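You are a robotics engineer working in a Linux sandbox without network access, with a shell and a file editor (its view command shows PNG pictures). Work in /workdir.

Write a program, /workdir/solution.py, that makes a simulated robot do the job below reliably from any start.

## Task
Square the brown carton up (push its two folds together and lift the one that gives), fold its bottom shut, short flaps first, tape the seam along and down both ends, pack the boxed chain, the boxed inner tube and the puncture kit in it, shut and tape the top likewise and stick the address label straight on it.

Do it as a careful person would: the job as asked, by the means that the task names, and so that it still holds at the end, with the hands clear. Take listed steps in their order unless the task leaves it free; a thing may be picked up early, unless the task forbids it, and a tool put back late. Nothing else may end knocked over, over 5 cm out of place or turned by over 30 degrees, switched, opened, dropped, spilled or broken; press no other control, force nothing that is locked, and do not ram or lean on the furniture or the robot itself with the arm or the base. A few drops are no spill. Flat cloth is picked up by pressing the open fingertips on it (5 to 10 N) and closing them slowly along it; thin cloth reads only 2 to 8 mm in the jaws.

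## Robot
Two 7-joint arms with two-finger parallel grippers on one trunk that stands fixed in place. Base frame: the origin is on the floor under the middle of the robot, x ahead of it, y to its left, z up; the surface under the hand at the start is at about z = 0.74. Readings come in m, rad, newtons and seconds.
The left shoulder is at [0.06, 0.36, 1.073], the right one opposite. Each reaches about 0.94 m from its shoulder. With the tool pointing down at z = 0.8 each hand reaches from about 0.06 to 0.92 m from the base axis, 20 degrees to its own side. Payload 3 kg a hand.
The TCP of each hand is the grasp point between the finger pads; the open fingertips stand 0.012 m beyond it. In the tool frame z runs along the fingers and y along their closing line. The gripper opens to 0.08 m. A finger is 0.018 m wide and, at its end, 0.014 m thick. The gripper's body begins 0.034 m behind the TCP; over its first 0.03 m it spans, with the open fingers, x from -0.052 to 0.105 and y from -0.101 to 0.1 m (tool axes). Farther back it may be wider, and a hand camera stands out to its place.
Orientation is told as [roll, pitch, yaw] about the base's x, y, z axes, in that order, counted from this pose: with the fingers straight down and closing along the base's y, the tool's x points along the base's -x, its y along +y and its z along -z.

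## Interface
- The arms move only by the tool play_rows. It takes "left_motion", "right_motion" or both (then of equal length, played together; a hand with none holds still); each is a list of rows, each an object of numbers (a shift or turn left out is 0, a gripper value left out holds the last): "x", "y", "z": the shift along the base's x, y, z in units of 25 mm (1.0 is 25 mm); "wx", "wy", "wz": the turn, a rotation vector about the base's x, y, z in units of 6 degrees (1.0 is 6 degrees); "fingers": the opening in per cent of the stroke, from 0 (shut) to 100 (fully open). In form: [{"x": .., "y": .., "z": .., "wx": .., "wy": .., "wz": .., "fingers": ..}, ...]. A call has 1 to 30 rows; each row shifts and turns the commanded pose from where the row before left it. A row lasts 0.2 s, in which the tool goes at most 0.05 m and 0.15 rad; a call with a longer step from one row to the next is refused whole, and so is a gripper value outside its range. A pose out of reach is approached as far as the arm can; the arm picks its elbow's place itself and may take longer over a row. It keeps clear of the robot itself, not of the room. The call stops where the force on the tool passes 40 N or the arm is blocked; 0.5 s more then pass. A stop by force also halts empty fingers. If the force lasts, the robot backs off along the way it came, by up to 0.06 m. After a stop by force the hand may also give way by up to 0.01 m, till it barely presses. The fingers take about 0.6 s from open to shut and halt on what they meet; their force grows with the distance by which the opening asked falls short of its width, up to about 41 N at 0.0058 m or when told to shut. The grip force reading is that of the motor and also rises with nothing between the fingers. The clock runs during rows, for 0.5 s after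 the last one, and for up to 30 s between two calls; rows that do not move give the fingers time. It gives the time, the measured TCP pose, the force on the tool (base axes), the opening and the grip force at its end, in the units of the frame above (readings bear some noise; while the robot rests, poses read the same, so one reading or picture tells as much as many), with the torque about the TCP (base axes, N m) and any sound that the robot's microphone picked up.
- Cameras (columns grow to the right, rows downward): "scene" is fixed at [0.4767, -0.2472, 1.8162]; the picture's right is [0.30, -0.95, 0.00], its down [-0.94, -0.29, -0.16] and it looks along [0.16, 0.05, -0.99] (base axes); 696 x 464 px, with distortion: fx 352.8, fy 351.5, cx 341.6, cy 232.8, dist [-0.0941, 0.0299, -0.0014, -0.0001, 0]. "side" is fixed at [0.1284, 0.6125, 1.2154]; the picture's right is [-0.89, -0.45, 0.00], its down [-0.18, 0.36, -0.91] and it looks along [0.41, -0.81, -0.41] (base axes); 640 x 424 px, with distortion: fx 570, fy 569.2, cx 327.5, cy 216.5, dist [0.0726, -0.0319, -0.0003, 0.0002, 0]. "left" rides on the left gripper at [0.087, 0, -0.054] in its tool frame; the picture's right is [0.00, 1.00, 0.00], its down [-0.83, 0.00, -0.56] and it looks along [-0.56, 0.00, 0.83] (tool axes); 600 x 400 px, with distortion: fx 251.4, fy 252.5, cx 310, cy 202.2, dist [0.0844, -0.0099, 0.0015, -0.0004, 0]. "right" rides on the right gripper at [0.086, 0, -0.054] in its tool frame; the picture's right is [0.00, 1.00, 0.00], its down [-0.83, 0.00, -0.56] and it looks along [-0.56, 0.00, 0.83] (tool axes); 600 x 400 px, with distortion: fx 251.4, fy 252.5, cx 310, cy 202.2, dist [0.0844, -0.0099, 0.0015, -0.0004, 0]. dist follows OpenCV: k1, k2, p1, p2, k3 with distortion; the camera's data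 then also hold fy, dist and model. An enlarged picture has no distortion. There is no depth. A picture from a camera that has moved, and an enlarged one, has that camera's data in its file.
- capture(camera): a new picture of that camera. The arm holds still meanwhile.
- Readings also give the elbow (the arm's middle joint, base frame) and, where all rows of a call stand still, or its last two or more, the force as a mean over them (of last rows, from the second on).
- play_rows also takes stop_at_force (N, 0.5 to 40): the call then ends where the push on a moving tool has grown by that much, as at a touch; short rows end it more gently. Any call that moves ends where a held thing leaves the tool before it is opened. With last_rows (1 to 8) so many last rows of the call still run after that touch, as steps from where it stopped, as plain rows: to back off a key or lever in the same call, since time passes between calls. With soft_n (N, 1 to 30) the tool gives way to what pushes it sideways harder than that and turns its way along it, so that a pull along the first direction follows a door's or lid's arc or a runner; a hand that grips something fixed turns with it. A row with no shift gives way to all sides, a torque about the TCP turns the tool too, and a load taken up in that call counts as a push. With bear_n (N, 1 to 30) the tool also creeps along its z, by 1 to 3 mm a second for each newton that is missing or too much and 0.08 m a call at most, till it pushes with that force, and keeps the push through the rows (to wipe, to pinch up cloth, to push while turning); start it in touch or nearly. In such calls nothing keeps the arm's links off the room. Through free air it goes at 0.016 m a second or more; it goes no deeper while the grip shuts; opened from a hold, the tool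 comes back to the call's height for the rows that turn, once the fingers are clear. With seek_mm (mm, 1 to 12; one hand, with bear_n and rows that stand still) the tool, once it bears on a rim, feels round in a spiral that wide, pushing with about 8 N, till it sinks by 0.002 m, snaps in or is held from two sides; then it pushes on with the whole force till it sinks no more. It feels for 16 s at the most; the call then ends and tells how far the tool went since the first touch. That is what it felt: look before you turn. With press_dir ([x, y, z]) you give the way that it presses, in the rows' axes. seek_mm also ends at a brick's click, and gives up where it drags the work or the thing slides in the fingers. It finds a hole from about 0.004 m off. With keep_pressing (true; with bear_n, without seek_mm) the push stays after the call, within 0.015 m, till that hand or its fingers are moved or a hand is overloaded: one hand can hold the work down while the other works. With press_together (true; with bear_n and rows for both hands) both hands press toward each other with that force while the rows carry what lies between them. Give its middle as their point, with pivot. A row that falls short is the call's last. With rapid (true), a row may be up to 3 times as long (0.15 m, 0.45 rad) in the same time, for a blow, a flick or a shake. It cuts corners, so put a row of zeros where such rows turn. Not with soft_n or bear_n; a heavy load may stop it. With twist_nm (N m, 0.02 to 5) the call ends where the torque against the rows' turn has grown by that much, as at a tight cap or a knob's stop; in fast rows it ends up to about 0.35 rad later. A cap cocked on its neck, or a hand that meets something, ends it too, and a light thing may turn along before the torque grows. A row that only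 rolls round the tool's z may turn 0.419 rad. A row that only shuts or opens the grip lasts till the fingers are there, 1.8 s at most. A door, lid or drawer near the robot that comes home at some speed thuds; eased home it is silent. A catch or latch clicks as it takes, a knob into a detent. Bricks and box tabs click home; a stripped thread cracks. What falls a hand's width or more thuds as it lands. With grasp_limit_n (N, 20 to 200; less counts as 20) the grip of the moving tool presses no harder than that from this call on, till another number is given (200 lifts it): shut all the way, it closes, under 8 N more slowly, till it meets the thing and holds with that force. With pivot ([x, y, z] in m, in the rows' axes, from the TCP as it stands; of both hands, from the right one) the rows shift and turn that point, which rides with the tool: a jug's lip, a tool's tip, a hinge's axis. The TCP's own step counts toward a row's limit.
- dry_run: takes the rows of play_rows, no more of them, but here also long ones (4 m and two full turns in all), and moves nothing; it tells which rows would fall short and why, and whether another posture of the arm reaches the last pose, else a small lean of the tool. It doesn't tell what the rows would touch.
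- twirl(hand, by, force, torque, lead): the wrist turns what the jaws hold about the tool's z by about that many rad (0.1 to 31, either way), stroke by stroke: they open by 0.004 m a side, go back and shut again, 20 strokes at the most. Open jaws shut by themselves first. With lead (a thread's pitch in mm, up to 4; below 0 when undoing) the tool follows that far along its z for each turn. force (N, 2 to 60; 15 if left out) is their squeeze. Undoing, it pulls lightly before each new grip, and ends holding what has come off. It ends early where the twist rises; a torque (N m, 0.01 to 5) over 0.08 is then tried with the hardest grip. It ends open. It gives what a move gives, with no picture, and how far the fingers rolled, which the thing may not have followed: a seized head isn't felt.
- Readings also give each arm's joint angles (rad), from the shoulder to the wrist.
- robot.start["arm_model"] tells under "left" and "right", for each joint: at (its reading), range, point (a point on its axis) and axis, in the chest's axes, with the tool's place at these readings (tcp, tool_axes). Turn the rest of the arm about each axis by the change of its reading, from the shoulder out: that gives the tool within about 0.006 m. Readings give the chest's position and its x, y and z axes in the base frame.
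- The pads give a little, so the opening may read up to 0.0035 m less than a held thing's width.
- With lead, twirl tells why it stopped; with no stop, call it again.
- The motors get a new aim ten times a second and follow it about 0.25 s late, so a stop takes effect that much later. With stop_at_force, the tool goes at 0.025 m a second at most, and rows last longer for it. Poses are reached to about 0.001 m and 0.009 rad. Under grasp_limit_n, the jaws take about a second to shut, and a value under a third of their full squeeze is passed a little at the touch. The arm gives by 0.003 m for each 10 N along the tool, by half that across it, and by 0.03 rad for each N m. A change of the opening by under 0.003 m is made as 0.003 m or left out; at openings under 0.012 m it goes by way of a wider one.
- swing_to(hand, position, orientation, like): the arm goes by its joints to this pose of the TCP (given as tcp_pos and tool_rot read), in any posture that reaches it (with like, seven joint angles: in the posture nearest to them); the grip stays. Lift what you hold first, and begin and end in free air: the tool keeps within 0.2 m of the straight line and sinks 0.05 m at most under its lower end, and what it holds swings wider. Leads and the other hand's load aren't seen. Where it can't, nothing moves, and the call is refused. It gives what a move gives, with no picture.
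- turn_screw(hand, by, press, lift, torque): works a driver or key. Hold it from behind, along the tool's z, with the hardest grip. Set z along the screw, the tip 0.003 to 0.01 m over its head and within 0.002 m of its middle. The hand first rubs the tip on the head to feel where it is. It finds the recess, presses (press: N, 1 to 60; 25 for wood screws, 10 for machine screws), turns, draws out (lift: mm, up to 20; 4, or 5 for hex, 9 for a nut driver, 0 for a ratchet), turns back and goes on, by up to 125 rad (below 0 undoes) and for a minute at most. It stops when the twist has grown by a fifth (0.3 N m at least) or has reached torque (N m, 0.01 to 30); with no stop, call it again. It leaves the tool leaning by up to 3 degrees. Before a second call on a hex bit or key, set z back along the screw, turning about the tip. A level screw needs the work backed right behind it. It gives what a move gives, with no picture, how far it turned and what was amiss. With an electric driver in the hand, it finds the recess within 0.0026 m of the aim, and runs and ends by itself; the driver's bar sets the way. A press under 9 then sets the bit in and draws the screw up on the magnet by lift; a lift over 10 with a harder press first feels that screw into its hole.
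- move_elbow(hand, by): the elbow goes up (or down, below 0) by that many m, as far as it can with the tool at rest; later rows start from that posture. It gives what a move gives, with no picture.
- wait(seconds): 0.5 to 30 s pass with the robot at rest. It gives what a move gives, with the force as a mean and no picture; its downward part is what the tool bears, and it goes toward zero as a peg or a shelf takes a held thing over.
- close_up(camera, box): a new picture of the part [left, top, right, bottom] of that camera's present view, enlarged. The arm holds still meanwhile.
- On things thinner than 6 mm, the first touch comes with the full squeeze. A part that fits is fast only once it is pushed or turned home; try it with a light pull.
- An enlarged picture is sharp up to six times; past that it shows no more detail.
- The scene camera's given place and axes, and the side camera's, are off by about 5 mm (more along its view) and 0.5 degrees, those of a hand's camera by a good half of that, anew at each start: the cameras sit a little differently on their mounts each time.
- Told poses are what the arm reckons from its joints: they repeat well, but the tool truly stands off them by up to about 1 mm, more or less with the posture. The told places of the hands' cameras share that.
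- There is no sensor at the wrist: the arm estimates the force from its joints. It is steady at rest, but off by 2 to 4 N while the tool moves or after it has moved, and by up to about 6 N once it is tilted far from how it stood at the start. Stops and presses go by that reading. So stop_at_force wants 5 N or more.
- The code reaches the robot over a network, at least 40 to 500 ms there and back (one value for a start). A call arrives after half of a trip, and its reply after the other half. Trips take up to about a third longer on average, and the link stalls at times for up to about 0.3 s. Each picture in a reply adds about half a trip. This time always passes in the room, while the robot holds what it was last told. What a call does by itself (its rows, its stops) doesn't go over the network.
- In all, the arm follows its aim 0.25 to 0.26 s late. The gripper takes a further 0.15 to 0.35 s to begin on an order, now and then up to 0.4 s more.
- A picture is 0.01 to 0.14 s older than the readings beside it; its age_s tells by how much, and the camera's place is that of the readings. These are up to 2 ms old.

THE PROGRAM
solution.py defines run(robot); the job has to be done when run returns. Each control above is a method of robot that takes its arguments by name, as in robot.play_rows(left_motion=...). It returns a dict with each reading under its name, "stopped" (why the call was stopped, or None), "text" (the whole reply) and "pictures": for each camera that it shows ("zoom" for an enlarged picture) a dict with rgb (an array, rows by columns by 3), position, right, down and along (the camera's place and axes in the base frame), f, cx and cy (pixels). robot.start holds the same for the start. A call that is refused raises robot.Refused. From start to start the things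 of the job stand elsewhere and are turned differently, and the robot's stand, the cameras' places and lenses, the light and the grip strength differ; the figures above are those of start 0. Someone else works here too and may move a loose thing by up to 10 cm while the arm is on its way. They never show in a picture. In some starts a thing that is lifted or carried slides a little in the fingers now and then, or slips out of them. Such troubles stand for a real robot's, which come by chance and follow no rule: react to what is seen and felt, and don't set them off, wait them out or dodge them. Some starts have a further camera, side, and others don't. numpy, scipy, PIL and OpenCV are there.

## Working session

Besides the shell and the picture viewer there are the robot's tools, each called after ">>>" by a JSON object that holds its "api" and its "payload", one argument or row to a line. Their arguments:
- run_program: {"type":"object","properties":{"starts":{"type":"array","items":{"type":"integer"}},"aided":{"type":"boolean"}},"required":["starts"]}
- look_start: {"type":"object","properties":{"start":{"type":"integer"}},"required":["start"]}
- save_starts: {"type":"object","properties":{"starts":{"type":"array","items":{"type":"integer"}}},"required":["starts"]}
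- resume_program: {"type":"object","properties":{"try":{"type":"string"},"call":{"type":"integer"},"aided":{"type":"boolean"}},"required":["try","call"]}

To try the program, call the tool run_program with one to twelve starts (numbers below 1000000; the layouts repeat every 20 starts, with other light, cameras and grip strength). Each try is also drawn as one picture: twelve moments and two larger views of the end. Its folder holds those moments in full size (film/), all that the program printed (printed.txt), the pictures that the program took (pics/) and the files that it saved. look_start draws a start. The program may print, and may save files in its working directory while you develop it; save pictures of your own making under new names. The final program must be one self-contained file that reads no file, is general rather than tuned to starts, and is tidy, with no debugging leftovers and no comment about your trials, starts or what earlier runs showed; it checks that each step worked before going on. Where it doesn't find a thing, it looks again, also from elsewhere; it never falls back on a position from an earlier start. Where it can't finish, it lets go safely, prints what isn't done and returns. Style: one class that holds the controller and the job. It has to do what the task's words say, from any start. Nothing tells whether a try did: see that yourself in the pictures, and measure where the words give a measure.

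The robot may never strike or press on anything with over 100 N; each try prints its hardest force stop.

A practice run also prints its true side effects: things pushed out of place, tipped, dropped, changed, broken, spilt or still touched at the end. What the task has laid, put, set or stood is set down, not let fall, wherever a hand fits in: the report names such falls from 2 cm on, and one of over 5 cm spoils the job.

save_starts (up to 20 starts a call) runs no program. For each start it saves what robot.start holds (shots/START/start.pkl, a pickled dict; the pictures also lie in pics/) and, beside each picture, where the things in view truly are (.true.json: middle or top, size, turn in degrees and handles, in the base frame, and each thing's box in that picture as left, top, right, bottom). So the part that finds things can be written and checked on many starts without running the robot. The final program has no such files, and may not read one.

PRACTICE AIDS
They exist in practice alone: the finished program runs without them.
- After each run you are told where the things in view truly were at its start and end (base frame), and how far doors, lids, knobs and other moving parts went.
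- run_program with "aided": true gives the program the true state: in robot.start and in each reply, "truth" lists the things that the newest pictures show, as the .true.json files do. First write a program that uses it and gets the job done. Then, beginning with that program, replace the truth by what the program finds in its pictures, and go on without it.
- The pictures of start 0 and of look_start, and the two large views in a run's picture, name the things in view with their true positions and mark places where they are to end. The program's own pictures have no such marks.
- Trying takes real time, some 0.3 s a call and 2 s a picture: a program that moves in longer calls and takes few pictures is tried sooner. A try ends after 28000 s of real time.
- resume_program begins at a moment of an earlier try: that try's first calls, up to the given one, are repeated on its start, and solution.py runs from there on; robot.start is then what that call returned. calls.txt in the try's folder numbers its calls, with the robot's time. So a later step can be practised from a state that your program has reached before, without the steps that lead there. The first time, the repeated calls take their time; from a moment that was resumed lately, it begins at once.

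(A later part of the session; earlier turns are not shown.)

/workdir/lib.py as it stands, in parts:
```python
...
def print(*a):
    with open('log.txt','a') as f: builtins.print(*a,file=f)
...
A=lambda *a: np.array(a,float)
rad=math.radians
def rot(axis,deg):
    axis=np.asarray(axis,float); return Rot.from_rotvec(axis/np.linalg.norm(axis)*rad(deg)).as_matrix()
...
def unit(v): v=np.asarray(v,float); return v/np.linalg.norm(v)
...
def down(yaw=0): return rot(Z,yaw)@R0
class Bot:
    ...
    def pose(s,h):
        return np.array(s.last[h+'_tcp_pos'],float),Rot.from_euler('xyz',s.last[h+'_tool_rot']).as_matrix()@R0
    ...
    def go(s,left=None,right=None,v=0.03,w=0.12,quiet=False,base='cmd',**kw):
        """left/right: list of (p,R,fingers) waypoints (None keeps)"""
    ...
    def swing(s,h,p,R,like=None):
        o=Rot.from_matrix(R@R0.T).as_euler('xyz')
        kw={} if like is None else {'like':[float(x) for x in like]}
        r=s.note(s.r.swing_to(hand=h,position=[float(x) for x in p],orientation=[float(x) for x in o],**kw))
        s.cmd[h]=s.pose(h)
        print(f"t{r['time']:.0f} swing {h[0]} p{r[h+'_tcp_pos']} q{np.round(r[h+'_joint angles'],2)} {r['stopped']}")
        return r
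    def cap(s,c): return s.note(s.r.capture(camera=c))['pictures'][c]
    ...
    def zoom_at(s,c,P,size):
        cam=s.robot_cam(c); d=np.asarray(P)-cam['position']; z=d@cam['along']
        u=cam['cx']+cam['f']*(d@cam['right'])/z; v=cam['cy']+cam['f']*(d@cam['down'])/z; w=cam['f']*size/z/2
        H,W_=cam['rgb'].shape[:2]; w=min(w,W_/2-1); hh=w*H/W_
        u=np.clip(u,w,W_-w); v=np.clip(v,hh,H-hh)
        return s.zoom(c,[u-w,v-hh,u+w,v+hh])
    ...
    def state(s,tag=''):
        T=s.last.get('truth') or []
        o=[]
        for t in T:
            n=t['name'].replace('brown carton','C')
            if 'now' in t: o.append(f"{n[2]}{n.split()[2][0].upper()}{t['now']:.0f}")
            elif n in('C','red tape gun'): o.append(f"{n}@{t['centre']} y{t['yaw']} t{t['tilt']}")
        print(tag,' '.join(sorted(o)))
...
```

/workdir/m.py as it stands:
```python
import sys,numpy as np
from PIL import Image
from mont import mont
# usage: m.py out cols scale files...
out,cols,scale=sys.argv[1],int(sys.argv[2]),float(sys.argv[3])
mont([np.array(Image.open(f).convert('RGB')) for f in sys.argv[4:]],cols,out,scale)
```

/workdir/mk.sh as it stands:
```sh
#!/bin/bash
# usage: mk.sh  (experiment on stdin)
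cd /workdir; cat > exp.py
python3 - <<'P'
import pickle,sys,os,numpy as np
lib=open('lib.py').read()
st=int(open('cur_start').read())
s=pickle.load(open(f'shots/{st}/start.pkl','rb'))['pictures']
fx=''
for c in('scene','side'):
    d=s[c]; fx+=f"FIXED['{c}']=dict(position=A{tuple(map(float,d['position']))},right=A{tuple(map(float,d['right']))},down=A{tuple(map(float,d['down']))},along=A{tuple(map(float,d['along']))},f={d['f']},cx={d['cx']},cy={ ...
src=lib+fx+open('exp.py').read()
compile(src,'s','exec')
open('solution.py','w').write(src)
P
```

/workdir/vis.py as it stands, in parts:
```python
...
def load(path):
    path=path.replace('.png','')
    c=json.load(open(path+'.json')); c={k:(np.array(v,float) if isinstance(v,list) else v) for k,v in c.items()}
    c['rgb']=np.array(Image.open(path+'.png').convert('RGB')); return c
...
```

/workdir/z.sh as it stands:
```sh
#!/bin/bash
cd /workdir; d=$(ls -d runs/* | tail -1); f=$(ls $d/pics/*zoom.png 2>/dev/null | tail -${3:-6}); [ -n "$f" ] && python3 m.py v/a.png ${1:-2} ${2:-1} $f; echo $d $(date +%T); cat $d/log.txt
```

```bash
cd /workdir && ./z.sh 2 1 4
```

```text
runs/031_start14 07:21:38
 C@[0.595, -0.02, 0.861] y-171.0 t90 bB90 bW92 fB90 fT1 lB92 lW88 rB94 rT-0 rW88 red tape gun@[0.72, -0.337, 1.106] y8.0 t90
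t321 r p[ 0.5327 -0.4722  0.7826] err[0.8 0.7 0.6] 0.5d F[-2.6, 1.4, -4.4] gap0.022 q[-0.34  0.41  0.09  2.42 -0.09  0.31  1.46]
STOP stopped in row 6 (right hand): the force on the tool changed by as much as 
t323 r p[ 0.5328 -0.4723  0.7671] err[0.9 0.6 6.1] 0.2d F[-0.7, -0.4, -1.5] gap0.022 q[-0.31  0.46  0.06  2.4  -0.1   0.28  1.48]
down C@[0.595, -0.02, 0.861] y-171.0 t90 bB90 bW92 fB90 fT1 lB92 lW88 rB94 rT-0 rW88 red tape gun@[0.547, -0.514, 0.769] y-94.0 t0
free C@[0.595, -0.02, 0.861] y-171.0 t90 bB90 bW92 fB90 fT1 lB92 lW88 rB94 rT-0 rW88 red tape gun@[0.546, -0.515, 0.769] y-94.0 t0
 C@[0.595, -0.02, 0.861] y-171.0 t90 bB90 bT1 bW92 rB94 rW88 red tape gun@[0.546, -0.515, 0.769] y-94.0 t0
[ 0.604  -0.0965  0.    ]
t336 l p[0.5516 0.1318 0.9949] err[-28.8  96.7  31.3] 32.0d F[-0.1, 0.0, 0.1] gap0.0562 q[-1.04 -0.57  1.6   2.42  1.93  0.32 -2.43]
t336 r p[ 0.587  -0.3235  0.9636] err[-35.2 -94.6   0. ] 56.8d F[-2.8, -0.8, 0.2] gap0.0558 q[ 1.09  0.82 -1.46  2.18  1.51  1.77  2.07]
t339 l p[0.5544 0.1122 0.8951] err[-29.1  96.9  31.5] 31.9d F[-1.4, -1.4, -0.9] gap0.0562 q[-1.28 -0.84  1.9   2.35  2.31  0.47 -2.58]
t339 r p[ 0.5837 -0.3024  0.8644] err[-35.4 -93.2   0.8] 56.8d F[-2.4, 0.3, 0.5] gap0.0558 q[ 1.01  0.93 -1.25  2.2   1.67  1.69  1.97]
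t340 l p[0.5587 0.0889 0.8951] err[-28.6  97.3  31.5] 31.9d F[-1.1, -1.3, -1.5] gap0.0562 q[-1.29 -0.86  1.93  2.3   2.29  0.44 -2.52]
t340 r p[ 0.58   -0.2791  0.8643] err[-35.3 -93.6   0.7] 56.8d F[-1.6, -1.3, -0.1] gap0.0558 q[ 1.06  0.91 -1.24  2.22  1.68  1.65  1.99]
sq C@[0.595, -0.02, 0.861] y-171.0 t90 bB90 bT1 bW92 fB90 fT1 lB92 rB94 rT-0 rW88
t343 l p[0.5633 0.0896 0.9195] err[-54.5  93.1  -1.4] 27.4d F[-0.9, -0.5, -0.9] gap0.0562 q[-1.34 -0.66  1.95  2.3   1.96  0.37 -2.34]
t343 r p[ 0.5825 -0.2786  0.8834] err[-63.4 -97.9 -37.5] 80.9d F[-3.1, -1.9, 0.4] gap0.0558 q[ 1.07  0.9  -1.28  2.19  1.62  1.68  2.07]
mid C@[0.595, -0.02, 0.861] y-171.0 t90 bB90 bT1 bW92 fB90 fT1 lB92 rB94 rT-0 rW88
t344 l p[0.5646 0.0907 0.9172] err[-64.   92.5  48.5] 58.6d F[-1.0, 0.8, -0.8] gap0.0562 q[-1.37 -0.64  1.96  2.3   1.84  0.4  -2.23]
t344 r p[ 0.5825 -0.2786  0.8834] err[-74.1 -99.7  14.7] 112.1d F[-3.2, -2.0, 0.5] gap0.0558 q[ 1.07  0.9  -1.28  2.19  1.62  1.68  2.07]
end C@[0.595, -0.02, 0.861] y-171.0 t90 bB90 bT1 bW92 fB90 fT1 lB92 rB94 rT-0 rW88
t346 l p[0.5642 0.09   0.9056] err[-64.4  91.8  48.9] 58.3d F[-0.2, -0.2, 0.5] gap0.0562 q[-1.39 -0.67  1.98  2.29  1.91  0.42 -2.27]
t346 r p[ 0.5824 -0.2784  0.871 ] err[-74.2 -99.5  14.3] 112.1d F[-2.0, -1.0, -0.5] gap0.0558 q[ 1.05  0.91 -1.25  2.19  1.64  1.68  2.06]
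down C@[0.595, -0.02, 0.861] y-171.0 t90 bB90 bT1 bW92 fB90 fT1 lB92 rB94 rT-0 rW88
t348 l p[0.56   0.1188 0.906 ] err[-64.   92.   49.3] 58.3d F[-0.6, -0.6, -0.8] gap0.0562 q[-1.39 -0.63  1.94  2.34  1.93  0.44 -2.35]
t348 r p[ 0.587  -0.3072  0.8712] err[-74.2 -99.6  14.5] 112.1d F[-3.5, -0.1, 1.1] gap0.0558 q[ 0.98  0.93 -1.25  2.15  1.62  1.72  2.03]
rel C@[0.595, -0.02, 0.861] y-171.0 t90 bB90 bT1 bW92 fB90 fT1 rB94 rT-0 rW88
t350 l p[0.5459 0.1218 0.9479] err[-43.6  85.3  -7.2] 21.0d F[1.2, -2.0, 0.0] gap0.0562 q[-0.91 -1.72  1.81  2.49  2.86  0.6  -2.39]
t350 r p[ 0.573  -0.3169  0.9179] err[-58.4 -89.4 -37.2] 72.3d F[-1.8, -0.7, 0.6] gap0.0558 q[ 1.07  0.75 -1.32  2.47  2.01  1.73  1.26]
t351 l p[0.5463 0.12   0.9407] err[-46.4 103.2  85.6] 21.0d F[0.1, -1.7, 0.1] gap0.0562 q[-0.92 -1.72  1.82  2.48  2.86  0.6  -2.38]
t351 r p[ 0.5716 -0.3117  0.8921] err[ -56.6 -104.    37. ] 72.2d F[-1.4, -2.2, 1.4] gap0.0558 q[ 1.01  0.78 -1.23  2.46  2.05  1.73  1.22]
t353 l p[0.5503 0.0963 0.9405] err[-46.1 103.2  85.4] 21.0d F[-0.2, -0.9, -1.2] gap0.0562 q[-0.94 -1.64  1.8   2.41  2.85  0.52 -2.45]
t353 r p[ 0.5678 -0.2883  0.8926] err[ -56.7 -104.3   37.5] 72.1d F[-2.3, -2.5, 1.7] gap0.0558 q[ 1.08  0.75 -1.24  2.49  2.08  1.68  1.23]
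sq C@[0.595, -0.02, 0.861] y-171.0 t90 bB90 bT1 bW92 fB90 fT1 lB92 rB94 rT-0 rW88
t357 l p[0.5485 0.0957 0.9711] err[-46.4 102.9  85.4] 21.4d F[-0.1, 0.2, -0.9] gap0.0562 q[-1.13 -0.86  1.57  2.36  1.56  0.84 -1.85]
t357 r p[ 0.5652 -0.2892  0.9238] err[ -57.8 -104.9   38.1] 75.1d F[-2.0, 0.0, 2.2] gap0.0558 q[ 1.16  0.84 -1.41  2.25  1.56  1.72  2.07]
mid C@[0.595, -0.02, 0.861] y-171.0 t90 bB90 bT1 bW92 fB90 fT1 lB92 rB94 rT-0 rW88
t358 l p[0.5479 0.0961 0.9684] err[-43.1 103.9 138.4] 37.7d F[-0.3, -0.3, -0.5] gap0.0562 q[-1.16 -0.84  1.58  2.34  1.52  0.89 -1.82]
t358 r p[ 0.565  -0.289   0.9239] err[ -54.1 -104.1   93.9] 105.0d F[-2.3, 0.2, 2.1] gap0.0558 q[ 1.16  0.84 -1.41  2.25  1.56  1.72  2.07]
end C@[0.595, -0.02, 0.861] y-171.0 t90 bB90 bT1 bW92 fB90 fT1 lB92 rB94 rT-0 rW88
t360 l p[0.5483 0.0965 0.9561] err[-42.7 104.3 138.1] 37.8d F[0.1, -0.6, 0.2] gap0.0562 q[-1.18 -0.84  1.61  2.34  1.54  0.87 -1.84]
t360 r p[ 0.5647 -0.2896  0.9115] err[ -54.4 -104.7   93.5] 105.0d F[-3.4, -0.5, 0.9] gap0.0558 q[ 1.13  0.85 -1.38  2.25  1.57  1.71  2.05]
down C@[0.595, -0.02, 0.861] y-171.0 t90 bB90 bT1 bW92 fB90 fT1 lB92 rB94 rT-0 rW88
t362 l p[0.5432 0.1252 0.956 ] err[-43.3 104.3 138. ] 37.7d F[-0.3, -1.2, -1.0] gap0.0562 q[-1.17 -0.82  1.57  2.4   1.54  0.88 -1.9 ]
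t362 r p[ 0.5693 -0.3176  0.9116] err[ -54.3 -104.1   93.6] 105.0d F[-2.7, -0.7, 1.2] gap0.0558 q[ 1.05  0.87 -1.37  2.22  1.54  1.75  2.02]
rel C@[0.595, -0.02, 0.861] y-171.0 t90 bB90 bT1 bW92 fB90 fT1 lB92 rB94 rW88
t365 l p[0.4917 0.2786 1.2442] err[-43.7 104.  138.2] 37.8d F[-0.4, 0.5, -1.3] gap0.0562 q[-0.99 -0.86  0.69  2.25  0.95  1.48 -1.8 ]
t365 r p[ 0.5232 -0.472   1.1547] err[ -53.9 -105.    93.1] 104.9d F[-4.0, -2.2, -1.3] gap0.0558 q[ 0.87  0.8  -1.84  1.93  1.21  2.25  2.07]
 C@[0.595, -0.02, 0.861] y-171.0 t90 bB90 bW92 rB94 red tape gun@[0.546, -0.515, 0.769] y-94.0 t0
brown carton [0.595, -0.02, 0.861] None None
brown carton inside None None None
brown carton front bottom flap [0.601, -0.058, 0.907] [0.595, -0.02, 0.907] 90.4
brown carton left bottom flap [0.677, -0.083, 0.902] [0.714, -0.078, 0.903] 92.4
brown carton right bottom flap [0.531, -0.11, 0.901] [0.494, -0.114, 0.903] 93.6
brown carton back bottom flap [0.607, -0.135, 0.907] [0.613, -0.173, 0.907] 90.3
brown carton front top flap [0.595, -0.021, 0.778] [0.595, -0.02, 0.816] 1.3
brown carton left wall [0.714, -0.078, 0.861] [0.722, -0.153, 0.861] 87.5
brown carton right wall [0.494, -0.115, 0.861] [0.486, -0.04, 0.861] 87.5
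brown carton back wall [0.613, -0.173, 0.861] [0.505, -0.189, 0.861] 92.5
brown carton right top flap [0.494, -0.114, 0.782] [0.494, -0.114, 0.82] -0.0
brown carton back top flap [0.613, -0.172, 0.778] [0.613, -0.173, 0.816] 0.6
```

View /workdir/v/a.png

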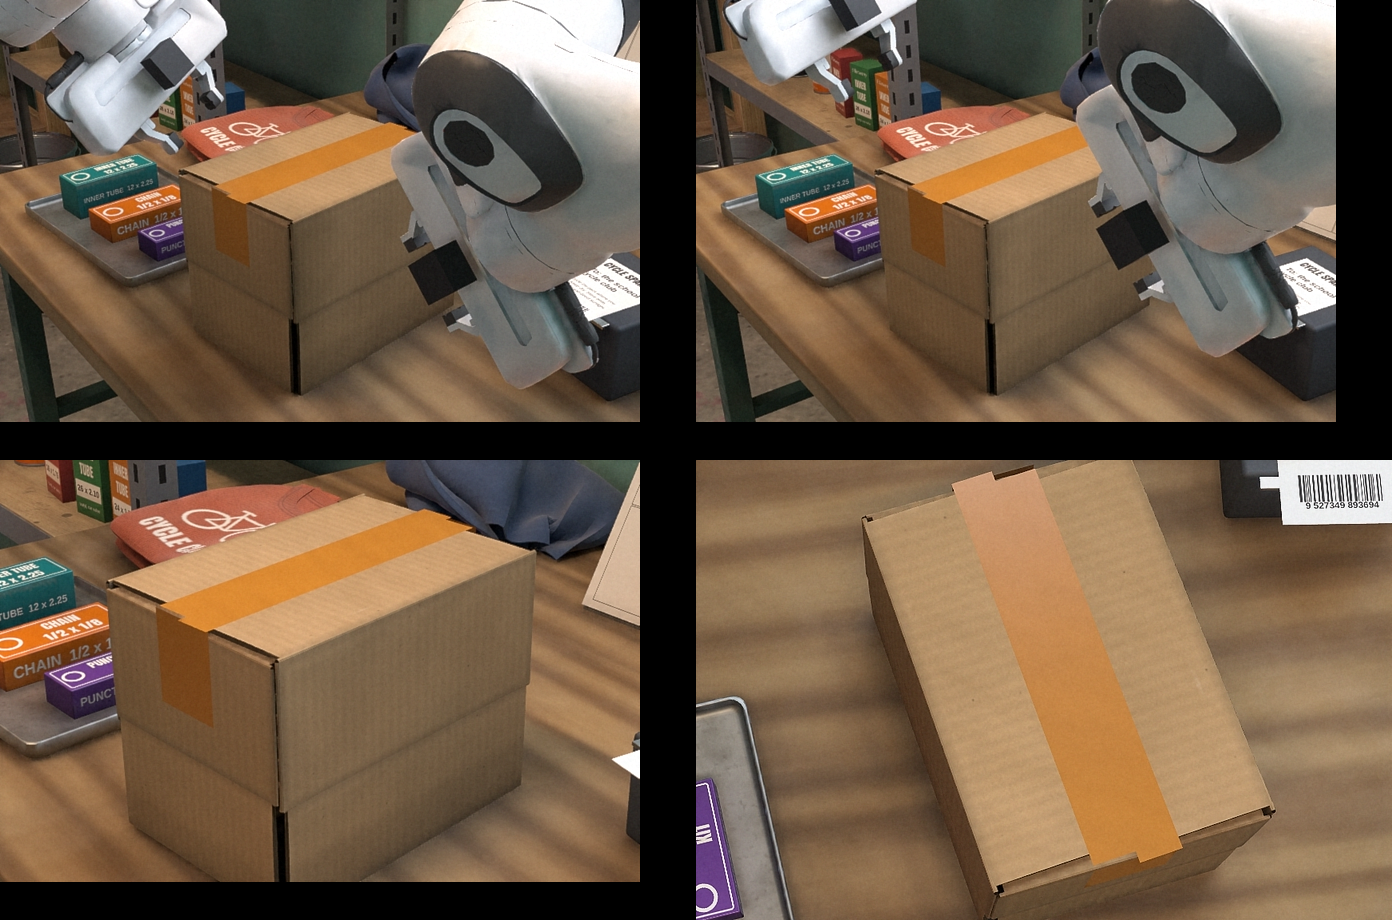

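```bash
cd /workdir && python3 - <<'E'
import pickle,numpy as np
s=pickle.load(open('shots/14/start.pkl','rb'))
print([k for k in s if k not in('pictures','text')])
m=s['arm_model']
for h in m:
    print(h,type(m[h]), m[h].keys() if isinstance(m[h],dict) else '')
print(m['left'])
for k in range(20):
    s=pickle.load(open(f'shots/{k}/start.pkl','rb')); print(k,s['chest position'],s['left_tcp_pos'],s['right_tcp_pos'],list(s['pictures']),np.round(s['pictures']['scene']['position'],2),np.round(s['pictures']['scene']['along'],2),s['pictures']['scene']['f'])
E
```

```text
['stopped', 'time', 'left_tcp_pos', 'left_tool_rot', 'left_force', 'left_torque', 'left_finger_gap', 'left_gripper_force', 'left_joint angles', 'left_elbow', 'right_tcp_pos', 'right_tool_rot', 'right_force', 'right_torque', 'right_finger_gap', 'right_gripper_force', 'right_joint angles', 'right_elbow', 'chest position', 'chest axes', 'arm_model']
left <class 'dict'> dict_keys(['at', 'range', 'point', 'axis', 'slides', 'tcp', 'tool_axes'])
right <class 'dict'> dict_keys(['at', 'range', 'point', 'axis', 'slides', 'tcp', 'tool_axes'])
{'at': [0.09407, 0.09268, 0.09338, 2.14815, -0.01082, 0.90164, 0.19373], 'range': [[-2.86234, 2.86234], [-1.72788, 1.72788], [-2.86234, 2.86234], [0.10472, 3.03687], [-2.86234, 2.86234], [-0.57596, 3.12414], [-3.64774, 2.07694]], 'point': [[0.06, 0.36, 0.0], [0.06, 0.36, 0.0], [0.0891, 0.3573, 0.3146], [0.1698, 0.3419, 0.307], [0.5157, 0.2749, 0.1334], [0.5157, 0.2749, 0.1334], [0.602, 0.258, 0.0264]], 'axis': [[0.0, 0.0, -1.0], [0.094, 0.9956, 0.0], [-0.0921, 0.0087, -0.9957], [0.186, 0.9825, -0.0086], [-0.7694, 0.1511, 0.6206], [0.1926, 0.9813, -0.0001], [0.0004, 0.0001, 1.0]], 'slides': [False, False, False, False, False, False, False], 'tcp': [0.602, 0.258, -0.0736], 'tool_axes':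 [[-1.0, 0.0001, 0.0004], [0.0001, 1.0, -0.0001], [-0.0004, -0.0001, -1.0]]}
0 [0.0, -0.0001, 1.0729] [0.6305, 0.1608, 0.9959] [0.4125, -0.344, 0.9836] ['scene', 'right', 'left', 'side'] [ 0.48 -0.25  1.82] [ 0.16  0.05 -0.99] 352.8
1 [-0.0, -0.0001, 1.0729] [0.5152, 0.2349, 0.9797] [0.5559, -0.204, 1.0772] ['scene', 'right', 'left', 'side'] [0.61 0.28 1.73] [ 0.12 -0.31 -0.94] 413.2
2 [0.0001, 0.0002, 1.073] [0.6131, 0.2216, 1.0014] [0.4778, -0.2255, 1.0451] ['scene', 'right', 'left', 'side'] [ 0.32 -0.    1.78] [ 0.29 -0.04 -0.96] 400.0
3 [0.0, 0.0001, 1.0729] [0.6105, 0.2116, 1.0393] [0.6214, -0.1995, 1.0504] ['scene', 'right', 'left', 'side'] [0.54 0.   1.82] [ 0.15 -0.06 -0.99] 384.6
4 [0.0001, -0.0001, 1.0731] [0.5449, 0.2217, 1.0283] [0.6059, -0.3042, 1.0738] ['scene', 'right', 'left', 'side'] [ 0.4  -0.03  1.77] [ 0.24 -0.05 -0.97] 403.9
5 [-0.0002, -0.0, 1.0729] [0.5725, 0.1431, 1.0681] [0.424, -0.3109, 1.0212] ['scene', 'right', 'left', 'side'] [0.4  0.16 1.78] [ 0.09 -0.26 -0.96] 409.9
6 [-0.0001, -0.0002, 1.0731] [0.5863, 0.1681, 1.0149] [0.491, -0.2645, 1.0409] ['scene', 'right', 'left', 'side'] [ 0.6  -0.11  1.82] [ 0.14 -0.   -0.99] 359.7
7 [-0.0003, 0.0, 1.0729] [0.4801, 0.0716, 1.0046] [0.4798, -0.278, 1.0425] ['scene', 'right', 'left', 'side'] [0.45 0.06 1.75] [ 0.29 -0.25 -0.92] 412.5
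8 [0.0002, -0.0002, 1.0731] [0.4529, 0.2609, 1.0461] [0.6059, -0.1133, 1.0078] ['scene', 'right', 'left', 'side'] [0.47 0.28 1.83] [ 0.11 -0.27 -0.96] 421.5
9 [0.0001, 0.0001, 1.073] [0.5975, 0.2556, 1.0259] [0.5921, -0.2597, 1.0532] ['scene', 'right', 'left', 'side'] [ 0.42 -0.07  1.82] [ 0.1  0.  -1. ] 411.0
10 [0.0001, 0.0001, 1.0728] [0.5699, 0.2465, 1.0704] [0.5139, -0.259, 1.0723] ['scene', 'right', 'left', 'side'] [ 0.53 -0.27  1.73] [ 0.2   0.26 -0.94] 542.4
11 [-0.0, -0.0001, 1.0729] [0.596, 0.2827, 0.995] [0.6582, -0.2248, 0.9977] ['scene', 'right', 'left', 'side'] [ 0.35 -0.04  1.75] [ 0.28  0.09 -0.95] 439.6
12 [-0.0001, 0.0001, 1.0728] [0.6113, 0.1297, 1.011] [0.4619, -0.2862, 1.0097] ['scene', 'right', 'left', 'side'] [ 0.42 -0.06  1.83] [ 0.12 -0.01 -0.99] 406.5
13 [-0.0001, 0.0001, 1.0728] [0.5303, 0.1825, 1.058] [0.5593, -0.3686, 1.0851] ['scene', 'right', 'left', 'side'] [ 0.56 -0.07  1.8 ] [ 0.12 -0.11 -0.99] 424.7
14 [-0.0, 0.0001, 1.073] [0.6019, 0.2579, 0.9994] [0.5967, -0.254, 0.9953] ['scene', 'right', 'left', 'side'] [0.36 0.02 1.81] [ 0.29 -0.05 -0.95] 435.5
15 [0.0, 0.0, 1.073] [0.6047, 0.119, 1.0708] [0.4866, -0.3341, 1.0566] ['scene', 'right', 'left', 'side'] [ 0.53 -0.14  1.82] [ 0.09  0.   -1.  ] 396.3
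16 [-0.0002, 0.0, 1.073] [0.597, 0.1336, 1.0734] [0.4737, -0.2829, 1.0438] ['scene', 'right', 'left', 'side'] [ 0.33 -0.06  1.76] [ 0.23 -0.05 -0.97] 377.0
17 [0.0001, -0.0, 1.073] [0.5703, 0.1382, 1.0455] [0.5623, -0.2872, 1.0175] ['scene', 'right', 'left', 'side'] [ 0.61 -0.29  1.77] [ 0.17  0.15 -0.97] 491.3
18 [0.0001, 0.0001, 1.0731] [0.4772, 0.2266, 1.0087] [0.5527, -0.1642, 1.0104] ['scene', 'right', 'left', 'side'] [0.77 0.26 1.78] [-0.14 -0.28 -0.95] 569.9
19 [-0.0001, 0.0, 1.073] [0.5394, 0.3399, 0.9821] [0.6471, -0.2105, 1.0306] ['scene', 'right', 'left', 'side'] [ 0.6  -0.02  1.83] [ 0.09 -0.02 -1.  ] 388.1
```

```bash
cd /workdir && cat > kin.py <<'E'
import pickle,numpy as np
from lib import *
from builtins import print
M=pickle.load(open('/workdir/shots/14/start.pkl','rb'))['arm_model']
def fk(h,q):
    m=M[h]; R=np.eye(3); t=A(0,0,1.073); ax=[];pt=[]
    for a,p,d in zip(m['axis'],m['point'],np.asarray(q)-m['at']):
        a=unit(a); ax.append(R@a); pt.append(R@p+t); Q=Rot.from_rotvec(a*d).as_matrix(); t=t+R@(p-Q@p); R=R@Q
    p=R@m['tcp']+t; ax=np.array(ax); pt=np.array(pt)
    return p,R@np.array(m['tool_axes']).T,np.vstack([np.cross(ax,p-pt).T,ax.T]),pt
LO,HI=np.array(M['left']['range']).T
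def ik(h,p,R,q,pull=.1,it=60,rest=None):
    q=np.array(q,float)
    for i in range(it):
        pp,RR,J,_=fk(h,q); e=np.r_[p-pp,Rot.from_matrix(R@RR.T).as_rotvec()]
        Ji=J.T@np.linalg.inv(J@J.T+1e-4*np.eye(6)); g=np.exp(-(q-LO)/.3)-np.exp(-(HI-q)/.3)
        if rest is not None: g=g+.1*(rest-q)
        dq=Ji@e+(np.eye(7)-Ji@J)@g*pull*(i<it-8); dq*=min(1,.3/max(1e-9,abs(dq).max())); q=np.clip(q+dq,LO,HI)
    pp,RR,J,pt=fk(h,q); return q,np.linalg.norm(p-pp)+.2*Rot.from_matrix(R@RR.T).magnitude(),pt
def path(h,W,q0,tag='',pull=.1,rest=None):
    q=np.array(q0,float); print(tag,h)
    for i,w in enumerate(W):
        q,e,pt=ik(h,w[0],w[1],q,pull,80 if i==0 else 25,rest); mg=np.minimum(q-LO,HI-q)
        print('  ',np.round(q,2),f'e{e*1000:.1f} m{mg.min():.2f}(q{mg.argmin()+1}) elb',np.round(pt[3],2),'wr',np.round(pt[4],2))
E
cat > t.py <<'E'
from kin import *
def hands(F0,g,ph,half,be=41,f=70):
    o={}
    for h,s in(('left',1),('right',-1)):
        R=rot(Y,-ph)@rot(X,-s*be)@down(-s*90)
        o[h]=(g+F0@(Y*s*half-R@A(-.009,0,.012)),F0@R,f)
    return o
for yaw,c in((9,A(.604,-.096,0)),(-15,A(.6,-.08,0))):
  F0=rot(Z,yaw); d=F0[:,0]
  for h in('left','right'):
    path(h,[hands(F0,c+Z*z,ph,.075)[h] for ph,z in((60,.862),(15,.89),(-30,.855),(70,.855),(25,.87),(-20,.815))],[0,.5,0,2,0,.8,-1.5],yaw,rest=A(0,.5,0,2,0,.8,-1.5))
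E
python3 t.py
```

```text
9 left
   [ 0.14  0.84  0.5   2.31  0.02 -0.58 -1.6 ] e223.4 m0.00(q6) elb [0.33 0.28 1.23] wr [0.36 0.11 0.88]
   [-0.32  0.71  0.9   2.24 -0.   -0.15 -1.23] e0.0 m0.43(q6) elb [0.31 0.38 1.28] wr [0.45 0.13 1.  ]
   [-0.4   0.94  0.94  1.89  0.24  0.65 -1.1 ] e0.0 m0.79(q2) elb [0.35 0.41 1.22] wr [0.56 0.16 1.01]
   [ 0.14  0.9   0.5   2.35 -0.01 -0.58 -1.73] e319.6 m0.00(q6) elb [0.34 0.28 1.21] wr [0.34 0.12 0.85]
   [-0.18  0.74  0.78  2.26  0.01 -0.38 -1.33] e0.0 m0.20(q6) elb [0.32 0.35 1.27] wr [0.43 0.12 0.97]
   [-0.37  0.98  0.91  1.96  0.17  0.43 -1.19] e0.0 m0.75(q2) elb [0.35 0.4  1.21] wr [0.54 0.15 0.97]
9 right
   [-1.06  1.31  1.05  2.4  -0.54 -0.38 -2.27] e0.0 m0.20(q6) elb [ 0.28 -0.6   1.12] wr [ 0.43 -0.31  0.9 ]
   [-0.99  0.85  1.17  2.25 -0.03  0.37 -1.83] e0.0 m0.78(q4) elb [ 0.27 -0.53  1.26] wr [ 0.51 -0.32  1.04]
   [-0.56  0.89  0.8   1.72  0.14  1.21 -1.45] e0.0 m0.84(q2) elb [ 0.33 -0.46  1.23] wr [ 0.64 -0.33  1.03]
   [-1.12  1.53  1.07  2.4  -0.54 -0.42 -2.59] e0.0 m0.16(q6) elb [ 0.26 -0.62  1.05] wr [ 0.42 -0.3   0.88]
   [-0.97  0.9   1.14  2.32  0.07  0.15 -2.08] e0.0 m0.72(q4) elb [ 0.27 -0.54  1.24] wr [ 0.49 -0.31  1.01]
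   [-0.53  0.86  0.73  1.84  0.2   0.98 -1.64] e0.0 m0.87(q2) elb [ 0.33 -0.45  1.23] wr [ 0.61 -0.32  1.  ]
-15 left
   [-0.52  1.25  0.98  2.16 -0.46 -0.51 -2.11] e0.0 m0.07(q6) elb [0.37 0.46 1.13] wr [0.46 0.16 0.89]
   [-0.48  0.87  1.02  2.02  0.05  0.32 -1.73] e0.0 m0.86(q2) elb [0.33 0.42 1.24] wr [0.53 0.16 1.03]
   [-0.15  1.01  0.71  1.43  0.21  1.22 -1.34] e0.0 m0.72(q2) elb [0.37 0.35 1.19] wr [0.66 0.15 1.02]
   [-0.59  1.47  1.05  2.14 -0.49 -0.58 -2.41] e0.0 m0.00(q6) elb [0.36 0.48 1.06] wr [0.44 0.14 0.87]
   [-0.46  0.91  1.01  2.09  0.17  0.1  -2.  ] e0.0 m0.67(q6) elb [0.34 0.42 1.23] wr [0.51 0.15 1.  ]
   [-0.12  0.97  0.64  1.56  0.28  0.99 -1.54] e0.0 m0.76(q2) elb [0.36 0.35 1.2 ] wr [0.63 0.15 0.99]
-15 right
   [-0.81  1.2   1.03  2.64 -0.1  -0.58 -2.3 ] e236.8 m0.00(q6) elb [ 0.33 -0.54  1.15] wr [ 0.33 -0.22  0.92]
   [-0.93  0.71  1.23  2.51  0.4  -0.15 -1.78] e0.0 m0.43(q6) elb [ 0.26 -0.49  1.29] wr [ 0.42 -0.25  1.03]
   [-0.69  0.68  0.87  2.14  0.51  0.75 -1.43] e0.0 m0.90(q4) elb [ 0.29 -0.46  1.29] wr [ 0.54 -0.31  1.03]
   [-0.94  1.54  1.06  2.64 -0.24 -0.58 -2.72] e269.9 m0.00(q6) elb [ 0.3  -0.57  1.04] wr [ 0.31 -0.21  0.91]
   [-0.88  0.88  1.2   2.53  0.41 -0.43 -2.  ] e0.0 m0.15(q6) elb [ 0.29 -0.51  1.25] wr [ 0.4  -0.23  1.  ]
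   [-0.61  0.7   0.81  2.2   0.61  0.53 -1.64] e0.0 m0.84(q4) elb [ 0.3  -0.45  1.28] wr [ 0.52 -0.29  1.  ]
```

```bash
cd /workdir && cat > t.py <<'E'
from kin import *
def hands(F0,g,ph,half,be=41,f=70):
    o={}
    for h,s in(('left',1),('right',-1)):
        R=rot(Y,-ph)@rot(X,-s*be)@down(-s*90)
        o[h]=(g+F0@(Y*s*half-R@A(-.009,0,.012)),F0@R,f)
    return o
for yaw,c in((9,A(.604,-.096,0)),(-12,A(.6,-.08,0)),(-12,A(.66,-.05,0))):
  F0=rot(Z,yaw); d=F0[:,0]
  for h in('left','right'):
    path(h,[hands(F0,c+Z*z,ph,.075)[h] for ph,z in((-65,.855),(-20,.87),(25,.815),(32,.855))],[0,.5,0,2,0,.8,-1.5],yaw,rest=A(0,.5,0,2,0,.8,-1.5))
E
python3 t.py
```

```text
9 left
   [ 0.01  0.94  0.41  1.51  0.83  1.38 -1.06] e0.0 m0.79(q2) elb [0.36 0.33 1.2 ] wr [0.65 0.17 0.98]
   [ 0.07  0.59  0.45  1.93  0.89  0.69 -1.57] e0.0 m1.11(q4) elb [0.3  0.31 1.29] wr [0.54 0.12 1.05]
   [-0.32  1.11  1.07  2.14  0.6  -0.52 -2.16] e0.0 m0.05(q6) elb [0.37 0.39 1.18] wr [0.43 0.07 0.96]
   [-0.25  0.92  0.95  2.23  0.34 -0.57 -1.83] e0.0 m0.01(q6) elb [0.35 0.37 1.23] wr [0.41 0.08 0.96]
9 right
   [-0.11  1.09  0.27  1.14  0.52  1.93 -1.2 ] e0.0 m0.64(q2) elb [ 0.38 -0.37  1.15] wr [ 0.73 -0.33  0.99]
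   [-0.18  0.6   0.32  1.83  0.58  1.15 -1.83] e0.0 m1.13(q2) elb [ 0.3  -0.38  1.29] wr [ 0.62 -0.31  1.06]
   [-0.44  0.63  0.68  2.16  1.24  0.39 -2.98] e0.0 m0.67(q7) elb [ 0.3  -0.42  1.29] wr [ 0.53 -0.27  1.01]
   [-0.52  0.54  0.76  2.21  1.41  0.4  -3.16] e0.0 m0.48(q7) elb [ 0.27 -0.42  1.31] wr [ 0.52 -0.27  1.04]
-12 left
   [ 0.14  1.33  0.38  0.74  0.57  1.92 -0.95] e0.0 m0.39(q2) elb [0.38 0.29 1.07] wr [0.74 0.16 0.97]
   [ 0.06  0.74  0.4   1.64  0.58  1.06 -1.62] e0.0 m0.98(q2) elb [0.33 0.31 1.25] wr [0.62 0.14 1.05]
   [-0.26  0.89  0.88  1.98  0.98  0.08 -2.68] e0.0 m0.65(q6) elb [0.35 0.37 1.23] wr [0.51 0.11 0.99]
   [-0.42  0.95  1.08  2.06  0.9  -0.08 -2.73] e0.0 m0.49(q6) elb [0.35 0.41 1.22] wr [0.5  0.11 1.02]
-12 right
   [-0.21  0.79  0.29  1.72  0.78  1.52 -1.23] e0.0 m0.94(q2) elb [ 0.34 -0.39  1.24] wr [ 0.64 -0.34  0.99]
   [-0.16  0.42  0.35  2.15  0.93  0.85 -1.79] e0.0 m0.89(q4) elb [ 0.26 -0.36  1.33] wr [ 0.53 -0.28  1.06]
   [ 0.    0.46  0.32  2.24  2.14  0.39 -3.34] e0.0 m0.31(q7) elb [ 0.27 -0.33  1.32] wr [ 0.49 -0.22  1.02]
   [ 0.23  0.33  0.1   2.31  2.26  0.45 -3.42] e0.0 m0.23(q7) elb [ 0.23 -0.31  1.35] wr [ 0.48 -0.22  1.05]
-12 left
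   [ 0.07  1.6   0.86  0.34  0.1   2.09 -0.8 ] e52.5 m0.12(q2) elb [0.37 0.28 1.01] wr [0.75 0.21 0.96]
   [ 0.58  1.73  0.69  0.1  -0.    2.46 -1.34] e492.5 m0.00(q2) elb [0.28 0.15 0.96] wr [ 0.62 -0.04  0.93]
   [ 0.84  1.73  0.45  0.1  -0.22  2.66 -1.9 ] e744.6 m0.00(q2) elb [0.23 0.11 0.95] wr [ 0.51 -0.17  0.93]
   [ 0.83  1.73  0.48  0.1  -0.11  2.71 -1.91] e781.0 m0.00(q2) elb [0.24 0.11 0.95] wr [ 0.52 -0.16  0.93]
-12 right
   [-0.16  0.96  0.32  1.42  0.76  1.57 -1.1 ] e0.0 m0.76(q2) elb [ 0.36 -0.38  1.19] wr [ 0.69 -0.32  0.98]
   [-0.13  0.57  0.36  1.92  0.83  0.86 -1.66] e0.0 m1.11(q4) elb [ 0.3  -0.36  1.3 ] wr [ 0.59 -0.26  1.05]
   [-0.1   0.63  0.49  2.01  2.    0.23 -3.26] e0.0 m0.39(q7) elb [ 0.31 -0.35  1.29] wr [ 0.55 -0.19  1.02]
   [ 0.19  0.47  0.18  2.08  2.16  0.36 -3.33] e0.0 m0.32(q7) elb [ 0.27 -0.3   1.32] wr [ 0.53 -0.19  1.05]
```

```bash
cd /workdir && sed -n '152,162p' runs/031_start14/calls.txt
./mk.sh <<'E'
def run(robot):
    b=Bot(robot); b.state()
    c=A(.604,-.0965,0); F0=rot(Z,9); d,n=F0[:,0],F0[:,1]
    def hands(g,ph,half,be=41,f=70):
        o={}
        for h,s in(('left',1),('right',-1)):
            R=rot(Y,-ph)@rot(X,-s*be)@down(-s*90)
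            o[h]=(g+F0@(Y*s*half-R@A(-.009,0,.012)),F0@R,f)
        return o
    def turn(c,hl,hh,off,ph0,shift,first=False):
        def at(a,lift,half,sh):
            Q=rot(n,-a); cc=c+d*sh+Z*(.74+hh*math.cos(rad(a))+hl*math.sin(rad(a))+lift)
            return hands(cc+Q@(d*off[0]+Z*off[1]),ph0+a,half)
        H=at(0,.1,.079+.03,0)
        if first:
            for h in H: b.swing(h,*hands(c+Z*1.03,-20,.17)[h][:2],like=[0,.6,.3,1.9,.8,.9,-1.6])
        else: b.go(**hands(c+Z*.93,ph0+45,.13),quiet=True)
        b.go(**H)
        b.go(**at(0,0,.079+.02,0)); b.go(**at(0,0,.079-.004,0),v=.005,quiet=True); b.state('sq')
        W=[at(a,.012,.075,shift*a/90) for a in np.linspace(0,90,10)]
        b.go(left=[w['left'] for w in W[:6]],right=[w['right'] for w in W[:6]],v=.015,w=.08,quiet=True); b.state('mid')
        b.go(left=[w['left'] for w in W[6:]],right=[w['right'] for w in W[6:]],v=.015,w=.08,quiet=True); b.state('end')
        b.go(**at(90,0,.075,shift),v=.004); b.state('down'); b.zoom_at('side',c+Z*.86,.6)
        b.go(**at(90,0,.079+.025,shift),v=.008,quiet=True); b.state('rel')
        return c+d*shift
    c=turn(c,.114,.0845,(0,.0375),-62,-.0,True)
    c=turn(c,.0845,.114,(-.0095,0),-65,0)
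    b.go(left=(b.pose('left')[0]+Z*.15+n*.05,),right=(b.pose('right')[0]+Z*.15-n*.05,),quiet=True)
    b.cap('scene'); b.state();b.zoom_at('side',c+Z*.84,.4);b.zoom_at('scene',c+Z*.84,.4)
    for k,t in b.truth.items():
        if 'carton' in k: print(k[6:],t.get('centre'),t.get('pivot'))
E
```

```text
152 315.8 s close_up
153 321.0 s play_rows
154 323.1 s play_rows
155 325.1 s play_rows
156 327.3 s play_rows
157 330.1 s play_rows
158 330.4 s capture
159 336.2 s play_rows
160 338.6 s play_rows
161 340.4 s play_rows
162 342.6 s play_rows
```

>>> {"api": "resume_program", "payload": {
  "try": "031_start14",
  "call": 158,
  "aided": true
}}

```text
start 14: the program ran to its end; ended at 377 s after 23 calls; force stops 5, the hardest at 51 N; side effects: none; picture: runs/032_start14/film.png
truly, at the start (base frame, m): brown carton middle [0.569, -0.099, 0.742], turned -86.0 degrees; boxed chain middle [0.553, 0.209, 0.757], turned 4.0 degrees; brown carton inside top [0.53, -0.102, 0.819], turned -86.0 degrees; boxed inner tube middle [0.547, 0.289, 0.766], turned 4.0 degrees; puncture kit middle [0.56, 0.129, 0.756], turned 4.0 degrees; address label middle [0.744, -0.305, 0.815], turned -98.0 degrees; brown carton back wall middle [0.579, -0.249, 0.751], turned to 178.0 degrees (shut 90.0, open 0.0); brown carton back top flap middle [0.663, -0.244, 0.751], turned to 0.0 degrees (shut 90.0, open 0.0); brown carton right wall middle [0.581, -0.284, 0.744], turned to 2.0 degrees (shut 90.0, open 0.0); brown carton right top flap middle [0.661, -0.279, 0.744], turned to 0.0 degrees (shut 90.0, open 0.0); brown carton back bottom flap middle [0.495, -0.254, 0.751], turned to 0.0 degrees (shut 90.0, open 0.0); order tray middle [0.553, 0.209, 0.747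], turned -86.0 degrees; brown carton right bottom flap middle [0.501, -0.289, 0.744], turned to -0.0 degrees (shut 90.0, open 0.0); label feeder middle [0.769, -0.309, 0.777], turned -98.0 degrees; brown carton front top flap middle [0.653, -0.094, 0.742], turned to 0.0 degrees (shut 90.0, open 0.0); brown carton left wall middle [0.567, -0.064, 0.749], turned to 2.0 degrees (shut 90.0, open 0.0)
truly, at the end (base frame, m): brown carton middle [0.551, -0.025, 0.853], turned -82.0 degrees; boxed chain middle [0.553, 0.209, 0.757], turned 4.0 degrees; boxed inner tube middle [0.547, 0.289, 0.766], turned 4.0 degrees; puncture kit middle [0.56, 0.129, 0.756], turned 4.0 degrees; address label middle [0.744, -0.305, 0.815], turned -98.0 degrees; brown carton back wall middle [0.573, -0.177, 0.854], turned to 92.5 degrees (shut 90.0, open 0.0); brown carton back top flap middle [0.656, -0.164, 0.854], turned to 1.4 degrees (shut 90.0, open 0.0); brown carton front top flap middle [0.634, -0.014, 0.853], turned to 1.5 degrees (shut 90.0, open 0.0); brown carton left wall middle [0.561, -0.096, 0.965], turned to 87.5 degrees (shut 90.0, open 0.0); brown carton left top flap middle [0.641, -0.085, 0.965], turned to 0.0 degrees (shut 90.0, open 0.0); brown carton left bottom flap middle [0.521, -0.102, 0.927], turned to 90.8 degrees (shut 90.0, open 0.0); brown carton front bottom flap middle [0.512, -0.069, 0.855], turned to 90.3 degrees (shut 90.0, open 0.0); brown carton back bottom flap middle [0.522, -0.146, 0.852], turned to 90.1 degrees (shut 90.0, open 0.0); label feeder middle [0.769, -0.309, 0.777], turned -98.0 degrees; brown carton right bottom flap middle [0.523, -0.112, 0.78], turned to 92.3 degrees (shut 90.0, open 0.0); order tray middle [0.553, 0.209, 0.747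], turned -86.0 degrees
truly, parts that move: brown carton back wall turns from 90 (shut) to 0 (open) degrees: 178 at the start, 92.5 to 178 on the way, 92.5 at the end; brown carton back top flap turns from 90 (shut) to 0 (open) degrees: 0 at the start, 0 to 1.4 on the way, 1.4 at the end; brown carton right wall turns from 90 (shut) to 0 (open) degrees: 2 at the start, 2 to 87.5 on the way, 87.5 at the end; brown carton right top flap turns from 90 (shut) to 0 (open) degrees: 0 at the start, 0 to 1.2 on the way, 1.2 at the end; brown carton back bottom flap turns from 90 (shut) to 0 (open) degrees: 0 at the start, 0 to 90.3 on the way, 90.1 at the end; brown carton right bottom flap turns from 90 (shut) to 0 (open) degrees: -0 at the start, -0 to 93.6 on the way, 92.3 at the end; brown carton front top flap turns from 90 (shut) to 0 (open) degrees: 0 at the start, 0 to 1.5 on the way, 1.5 at the end; brown carton left wall turns from 90 (shut) to 0 (open) degrees: 2 at the start, 2 to 87.5 on the way, 87.5 at the end
```

```bash
cd /workdir && ./z.sh 2 .8 4
```

```text
runs/032_start14 07:24:53
 C@[0.595, -0.02, 0.861] y-171.0 t90 bB90 bT1 bW92 rB94 rW88 red tape gun@[0.546, -0.515, 0.769] y-94.0 t0
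t332 swing l p[0.5762, 0.0861, 1.0328] q[-0.34  0.19  0.67  2.08  0.82  1.   -1.46] None
t338 swing r p[0.6339, -0.2784, 1.0334] q[-0.39  0.41  0.38  1.69  0.5   1.52 -1.75] None
t340 l p[0.5874 0.026  0.9636] err[-0.  -0.1  0.1] 0.2d F[-2.1, 0.8, -0.2] gap0.0562 q[-0.22  0.73  0.62  1.67  0.74  1.39 -0.97]
t340 r p[ 0.6261 -0.2187  0.9628] err[ 0.  -0.5 -0.7] 0.2d F[-0.9, -3.2, 0.1] gap0.0558 q[-0.23  0.9   0.36  1.22  0.49  2.   -1.16]
STOP stopped in row 4 (right hand): the force on the tool passed its limit at 51
t342 l p[0.5876 0.016  0.8642] err[-1.4 -0.2  0.7] 0.4d F[-1.3, 0.7, -0.6] gap0.0562 q[-0.15  0.92  0.57  1.61  0.7   1.29 -1.06]
t342 r p[ 0.625  -0.2081  0.8767] err[ 0.5  0.2 13.2] 4.1d F[-3.5, -2.8, 4.3] gap0.0558 q[-0.2   0.97  0.34  1.28  0.44  1.82 -1.23]
STOP stopped in row 5 (right hand): the force on the tool passed its limit at 40
t344 l p[0.5916 0.0038 0.8638] err[-1.1 11.3  0.3] 0.4d F[-2.0, 2.0, -0.5] gap0.0562 q[-0.13  0.94  0.57  1.57  0.7   1.29 -1.04]
t344 r p[ 0.6222 -0.1977  0.8752] err[  1.4 -13.1  11.7] 3.5d F[-1.4, -3.4, 0.7] gap0.0558 q[-0.19  0.98  0.34  1.29  0.45  1.81 -1.21]
sq C@[0.595, -0.02, 0.861] y-171.0 t90 bB90 bT1 bW92 fB90 fT1 lB92 lT0 lW88 rB94 rW88
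t348 r p[ 0.5921 -0.1932  0.9208] err[ 1.8 -3.7 -0. ] 0.5d F[-1.4, -6.5, -0.1] gap0.0558 q[-0.33  0.4   0.47  2.04  0.62  1.06 -1.92]
mid C@[0.574, -0.024, 0.912] y-171.0 t90 bB90 bT1 bW92 fB90 fT1 lB92 lT0 lW88 rB94 rW88
end C@[0.567, -0.025, 0.867] y9.0 t90 bB90 bT1 bW92 fB90 fT1 lB92 lT0 lW88 rB93 rW88
t352 l p[ 0.5517 -0.011   0.8563] err[ 0.2  3.  -0.5] 0.8d F[-2.2, 7.0, 0.3] gap0.0562 q[-0.26  0.88  0.98  2.32  0.38 -0.57 -1.77]
t352 r p[ 0.5807 -0.1947  0.8568] err[ 1.2 -3.5  0. ] 0.7d F[-0.9, -8.4, 3.1] gap0.0558 q[-0.48  0.43  0.7   2.31  1.4   0.47 -3.09]
down C@[0.566, -0.025, 0.855] y-44.0 t88 bB90 bT1 bW92 fB90 fT1 lB92 lT0 lW88 rB92 rT-0 rW88
rel C@[0.566, -0.026, 0.853] y-81.0 t87 bB90 bT1 bW92 fB90 fT1 lB91 lT0 lW88 rB92 rW88
t359 l p[0.5786 0.0258 0.954 ] err[ 0.5  1.2 -1.3] 0.4d F[-1.1, 2.3, 0.4] gap0.0562 q[-0.46  0.91  0.93  1.7   0.51  1.28 -0.82]
t359 r p[ 0.6167 -0.2199  0.9555] err[-0.1 -0.2  0.2] 0.7d F[-1.8, -1.3, 1.1] gap0.0558 q[-0.22  0.92  0.35  1.22  0.49  2.04 -1.14]
STOP stopped in row 4 (right hand): the force on the tool passed its limit at 40
t361 l p[0.5805 0.0158 0.8693] err[ 0.8  1.1 14. ] 0.3d F[-0.6, 0.7, -0.6] gap0.0562 q[-0.37  1.06  0.85  1.64  0.46  1.21 -0.89]
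t361 r p[ 0.618  -0.2087  0.8798] err[ 2.8  1.1 24.5] 2.4d F[-1.6, -3.1, 3.8] gap0.0558 q[-0.19  1.01  0.34  1.23  0.44  1.9  -1.22]
STOP stopped in row 7 (right hand): the force on the tool passed its limit at 46
t363 r p[ 0.6166 -0.1932  0.8677] err[ 5.1 -7.1 12.4] 7.6d F[-1.7, -2.5, -0.3] gap0.0558 q[-0.18  0.94  0.32  1.35  0.46  1.75 -1.2 ]
sq C@[0.567, -0.027, 0.853] y-82.0 t87 bB90 bT1 bW92 fB90 fT1 lB91 lT0 lW88 rB92 rW88
STOP stopped in row 3 (right hand): the force on the tool passed its limit at 40
t365 l p[ 0.5836 -0.0068  0.8634] err[ -1.1   2.  -22.4] 50.1d F[-1.3, 2.9, -0.4] gap0.0558 q[-0.32  1.1   0.84  1.59  0.46  1.2  -0.88]
t365 r p[ 0.6148 -0.1909  0.8714] err[  2.   -5.  -14.4] 48.3d F[-2.8, -4.3, 0.8] gap0.0558 q[-0.18  1.    0.34  1.28  0.46  1.84 -1.18]
mid C@[0.56, -0.029, 0.855] y-61.0 t88 bB90 bT1 bW92 fB90 fT1 lB91 lT0 lW88 rB92 rW88
end C@[0.551, -0.026, 0.853] y-82.0 t87 bB90 bT1 bW92 fB90 fT2 lB91 lW88 rB92 rT1 rW88
t371 l p[ 0.5884 -0.0056  0.8194] err[-0.3  2.5  1.5] 0.2d F[-2.5, 5.8, 2.2] gap0.0558 q[-0.19  0.92  0.8   2.2   0.14 -0.46 -1.56]
t371 r p[ 0.6167 -0.189   0.8183] err[-0.  -3.7  0.4] 0.7d F[-1.6, -6.6, 4.1] gap0.0558 q[-0.54  0.67  0.77  2.17  1.13  0.34 -2.91]
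down C@[0.552, -0.025, 0.853] y-82.0 t87 bB90 bT1 bW92 fB90 fT2 lB91 lW88 rB92 rT1 rW88
rel C@[0.551, -0.025, 0.853] y-82.0 t87 bB90 bT1 bW92 fB90 fT2 lB91 rB92 rT1 rW88
 C@[0.551, -0.025, 0.853] y-82.0 t87 bB90 bT1 bW92 fB90 fT2 lB91 lT0 lW88 rB92
carton [0.551, -0.025, 0.853] None
carton inside None None
carton back wall [0.573, -0.177, 0.854] [0.573, -0.18, 0.744]
carton back bottom flap [0.522, -0.146, 0.852] [0.528, -0.184, 0.854]
carton back top flap [0.656, -0.164, 0.854] [0.618, -0.171, 0.854]
carton right bottom flap [0.523, -0.112, 0.78] [0.521, -0.112, 0.742]
carton right wall [0.563, -0.106, 0.742] [0.552, -0.032, 0.743]
carton front bottom flap [0.512, -0.069, 0.855] [0.506, -0.032, 0.853]
carton left bottom flap [0.521, -0.102, 0.927] [0.52, -0.102, 0.965]
carton left wall [0.561, -0.096, 0.965] [0.572, -0.171, 0.963]
carton front top flap [0.634, -0.014, 0.853] [0.596, -0.019, 0.853]
carton left top flap [0.641, -0.085, 0.965] [0.603, -0.09, 0.965]
carton right top flap [0.642, -0.094, 0.743] [0.604, -0.1, 0.742]
```

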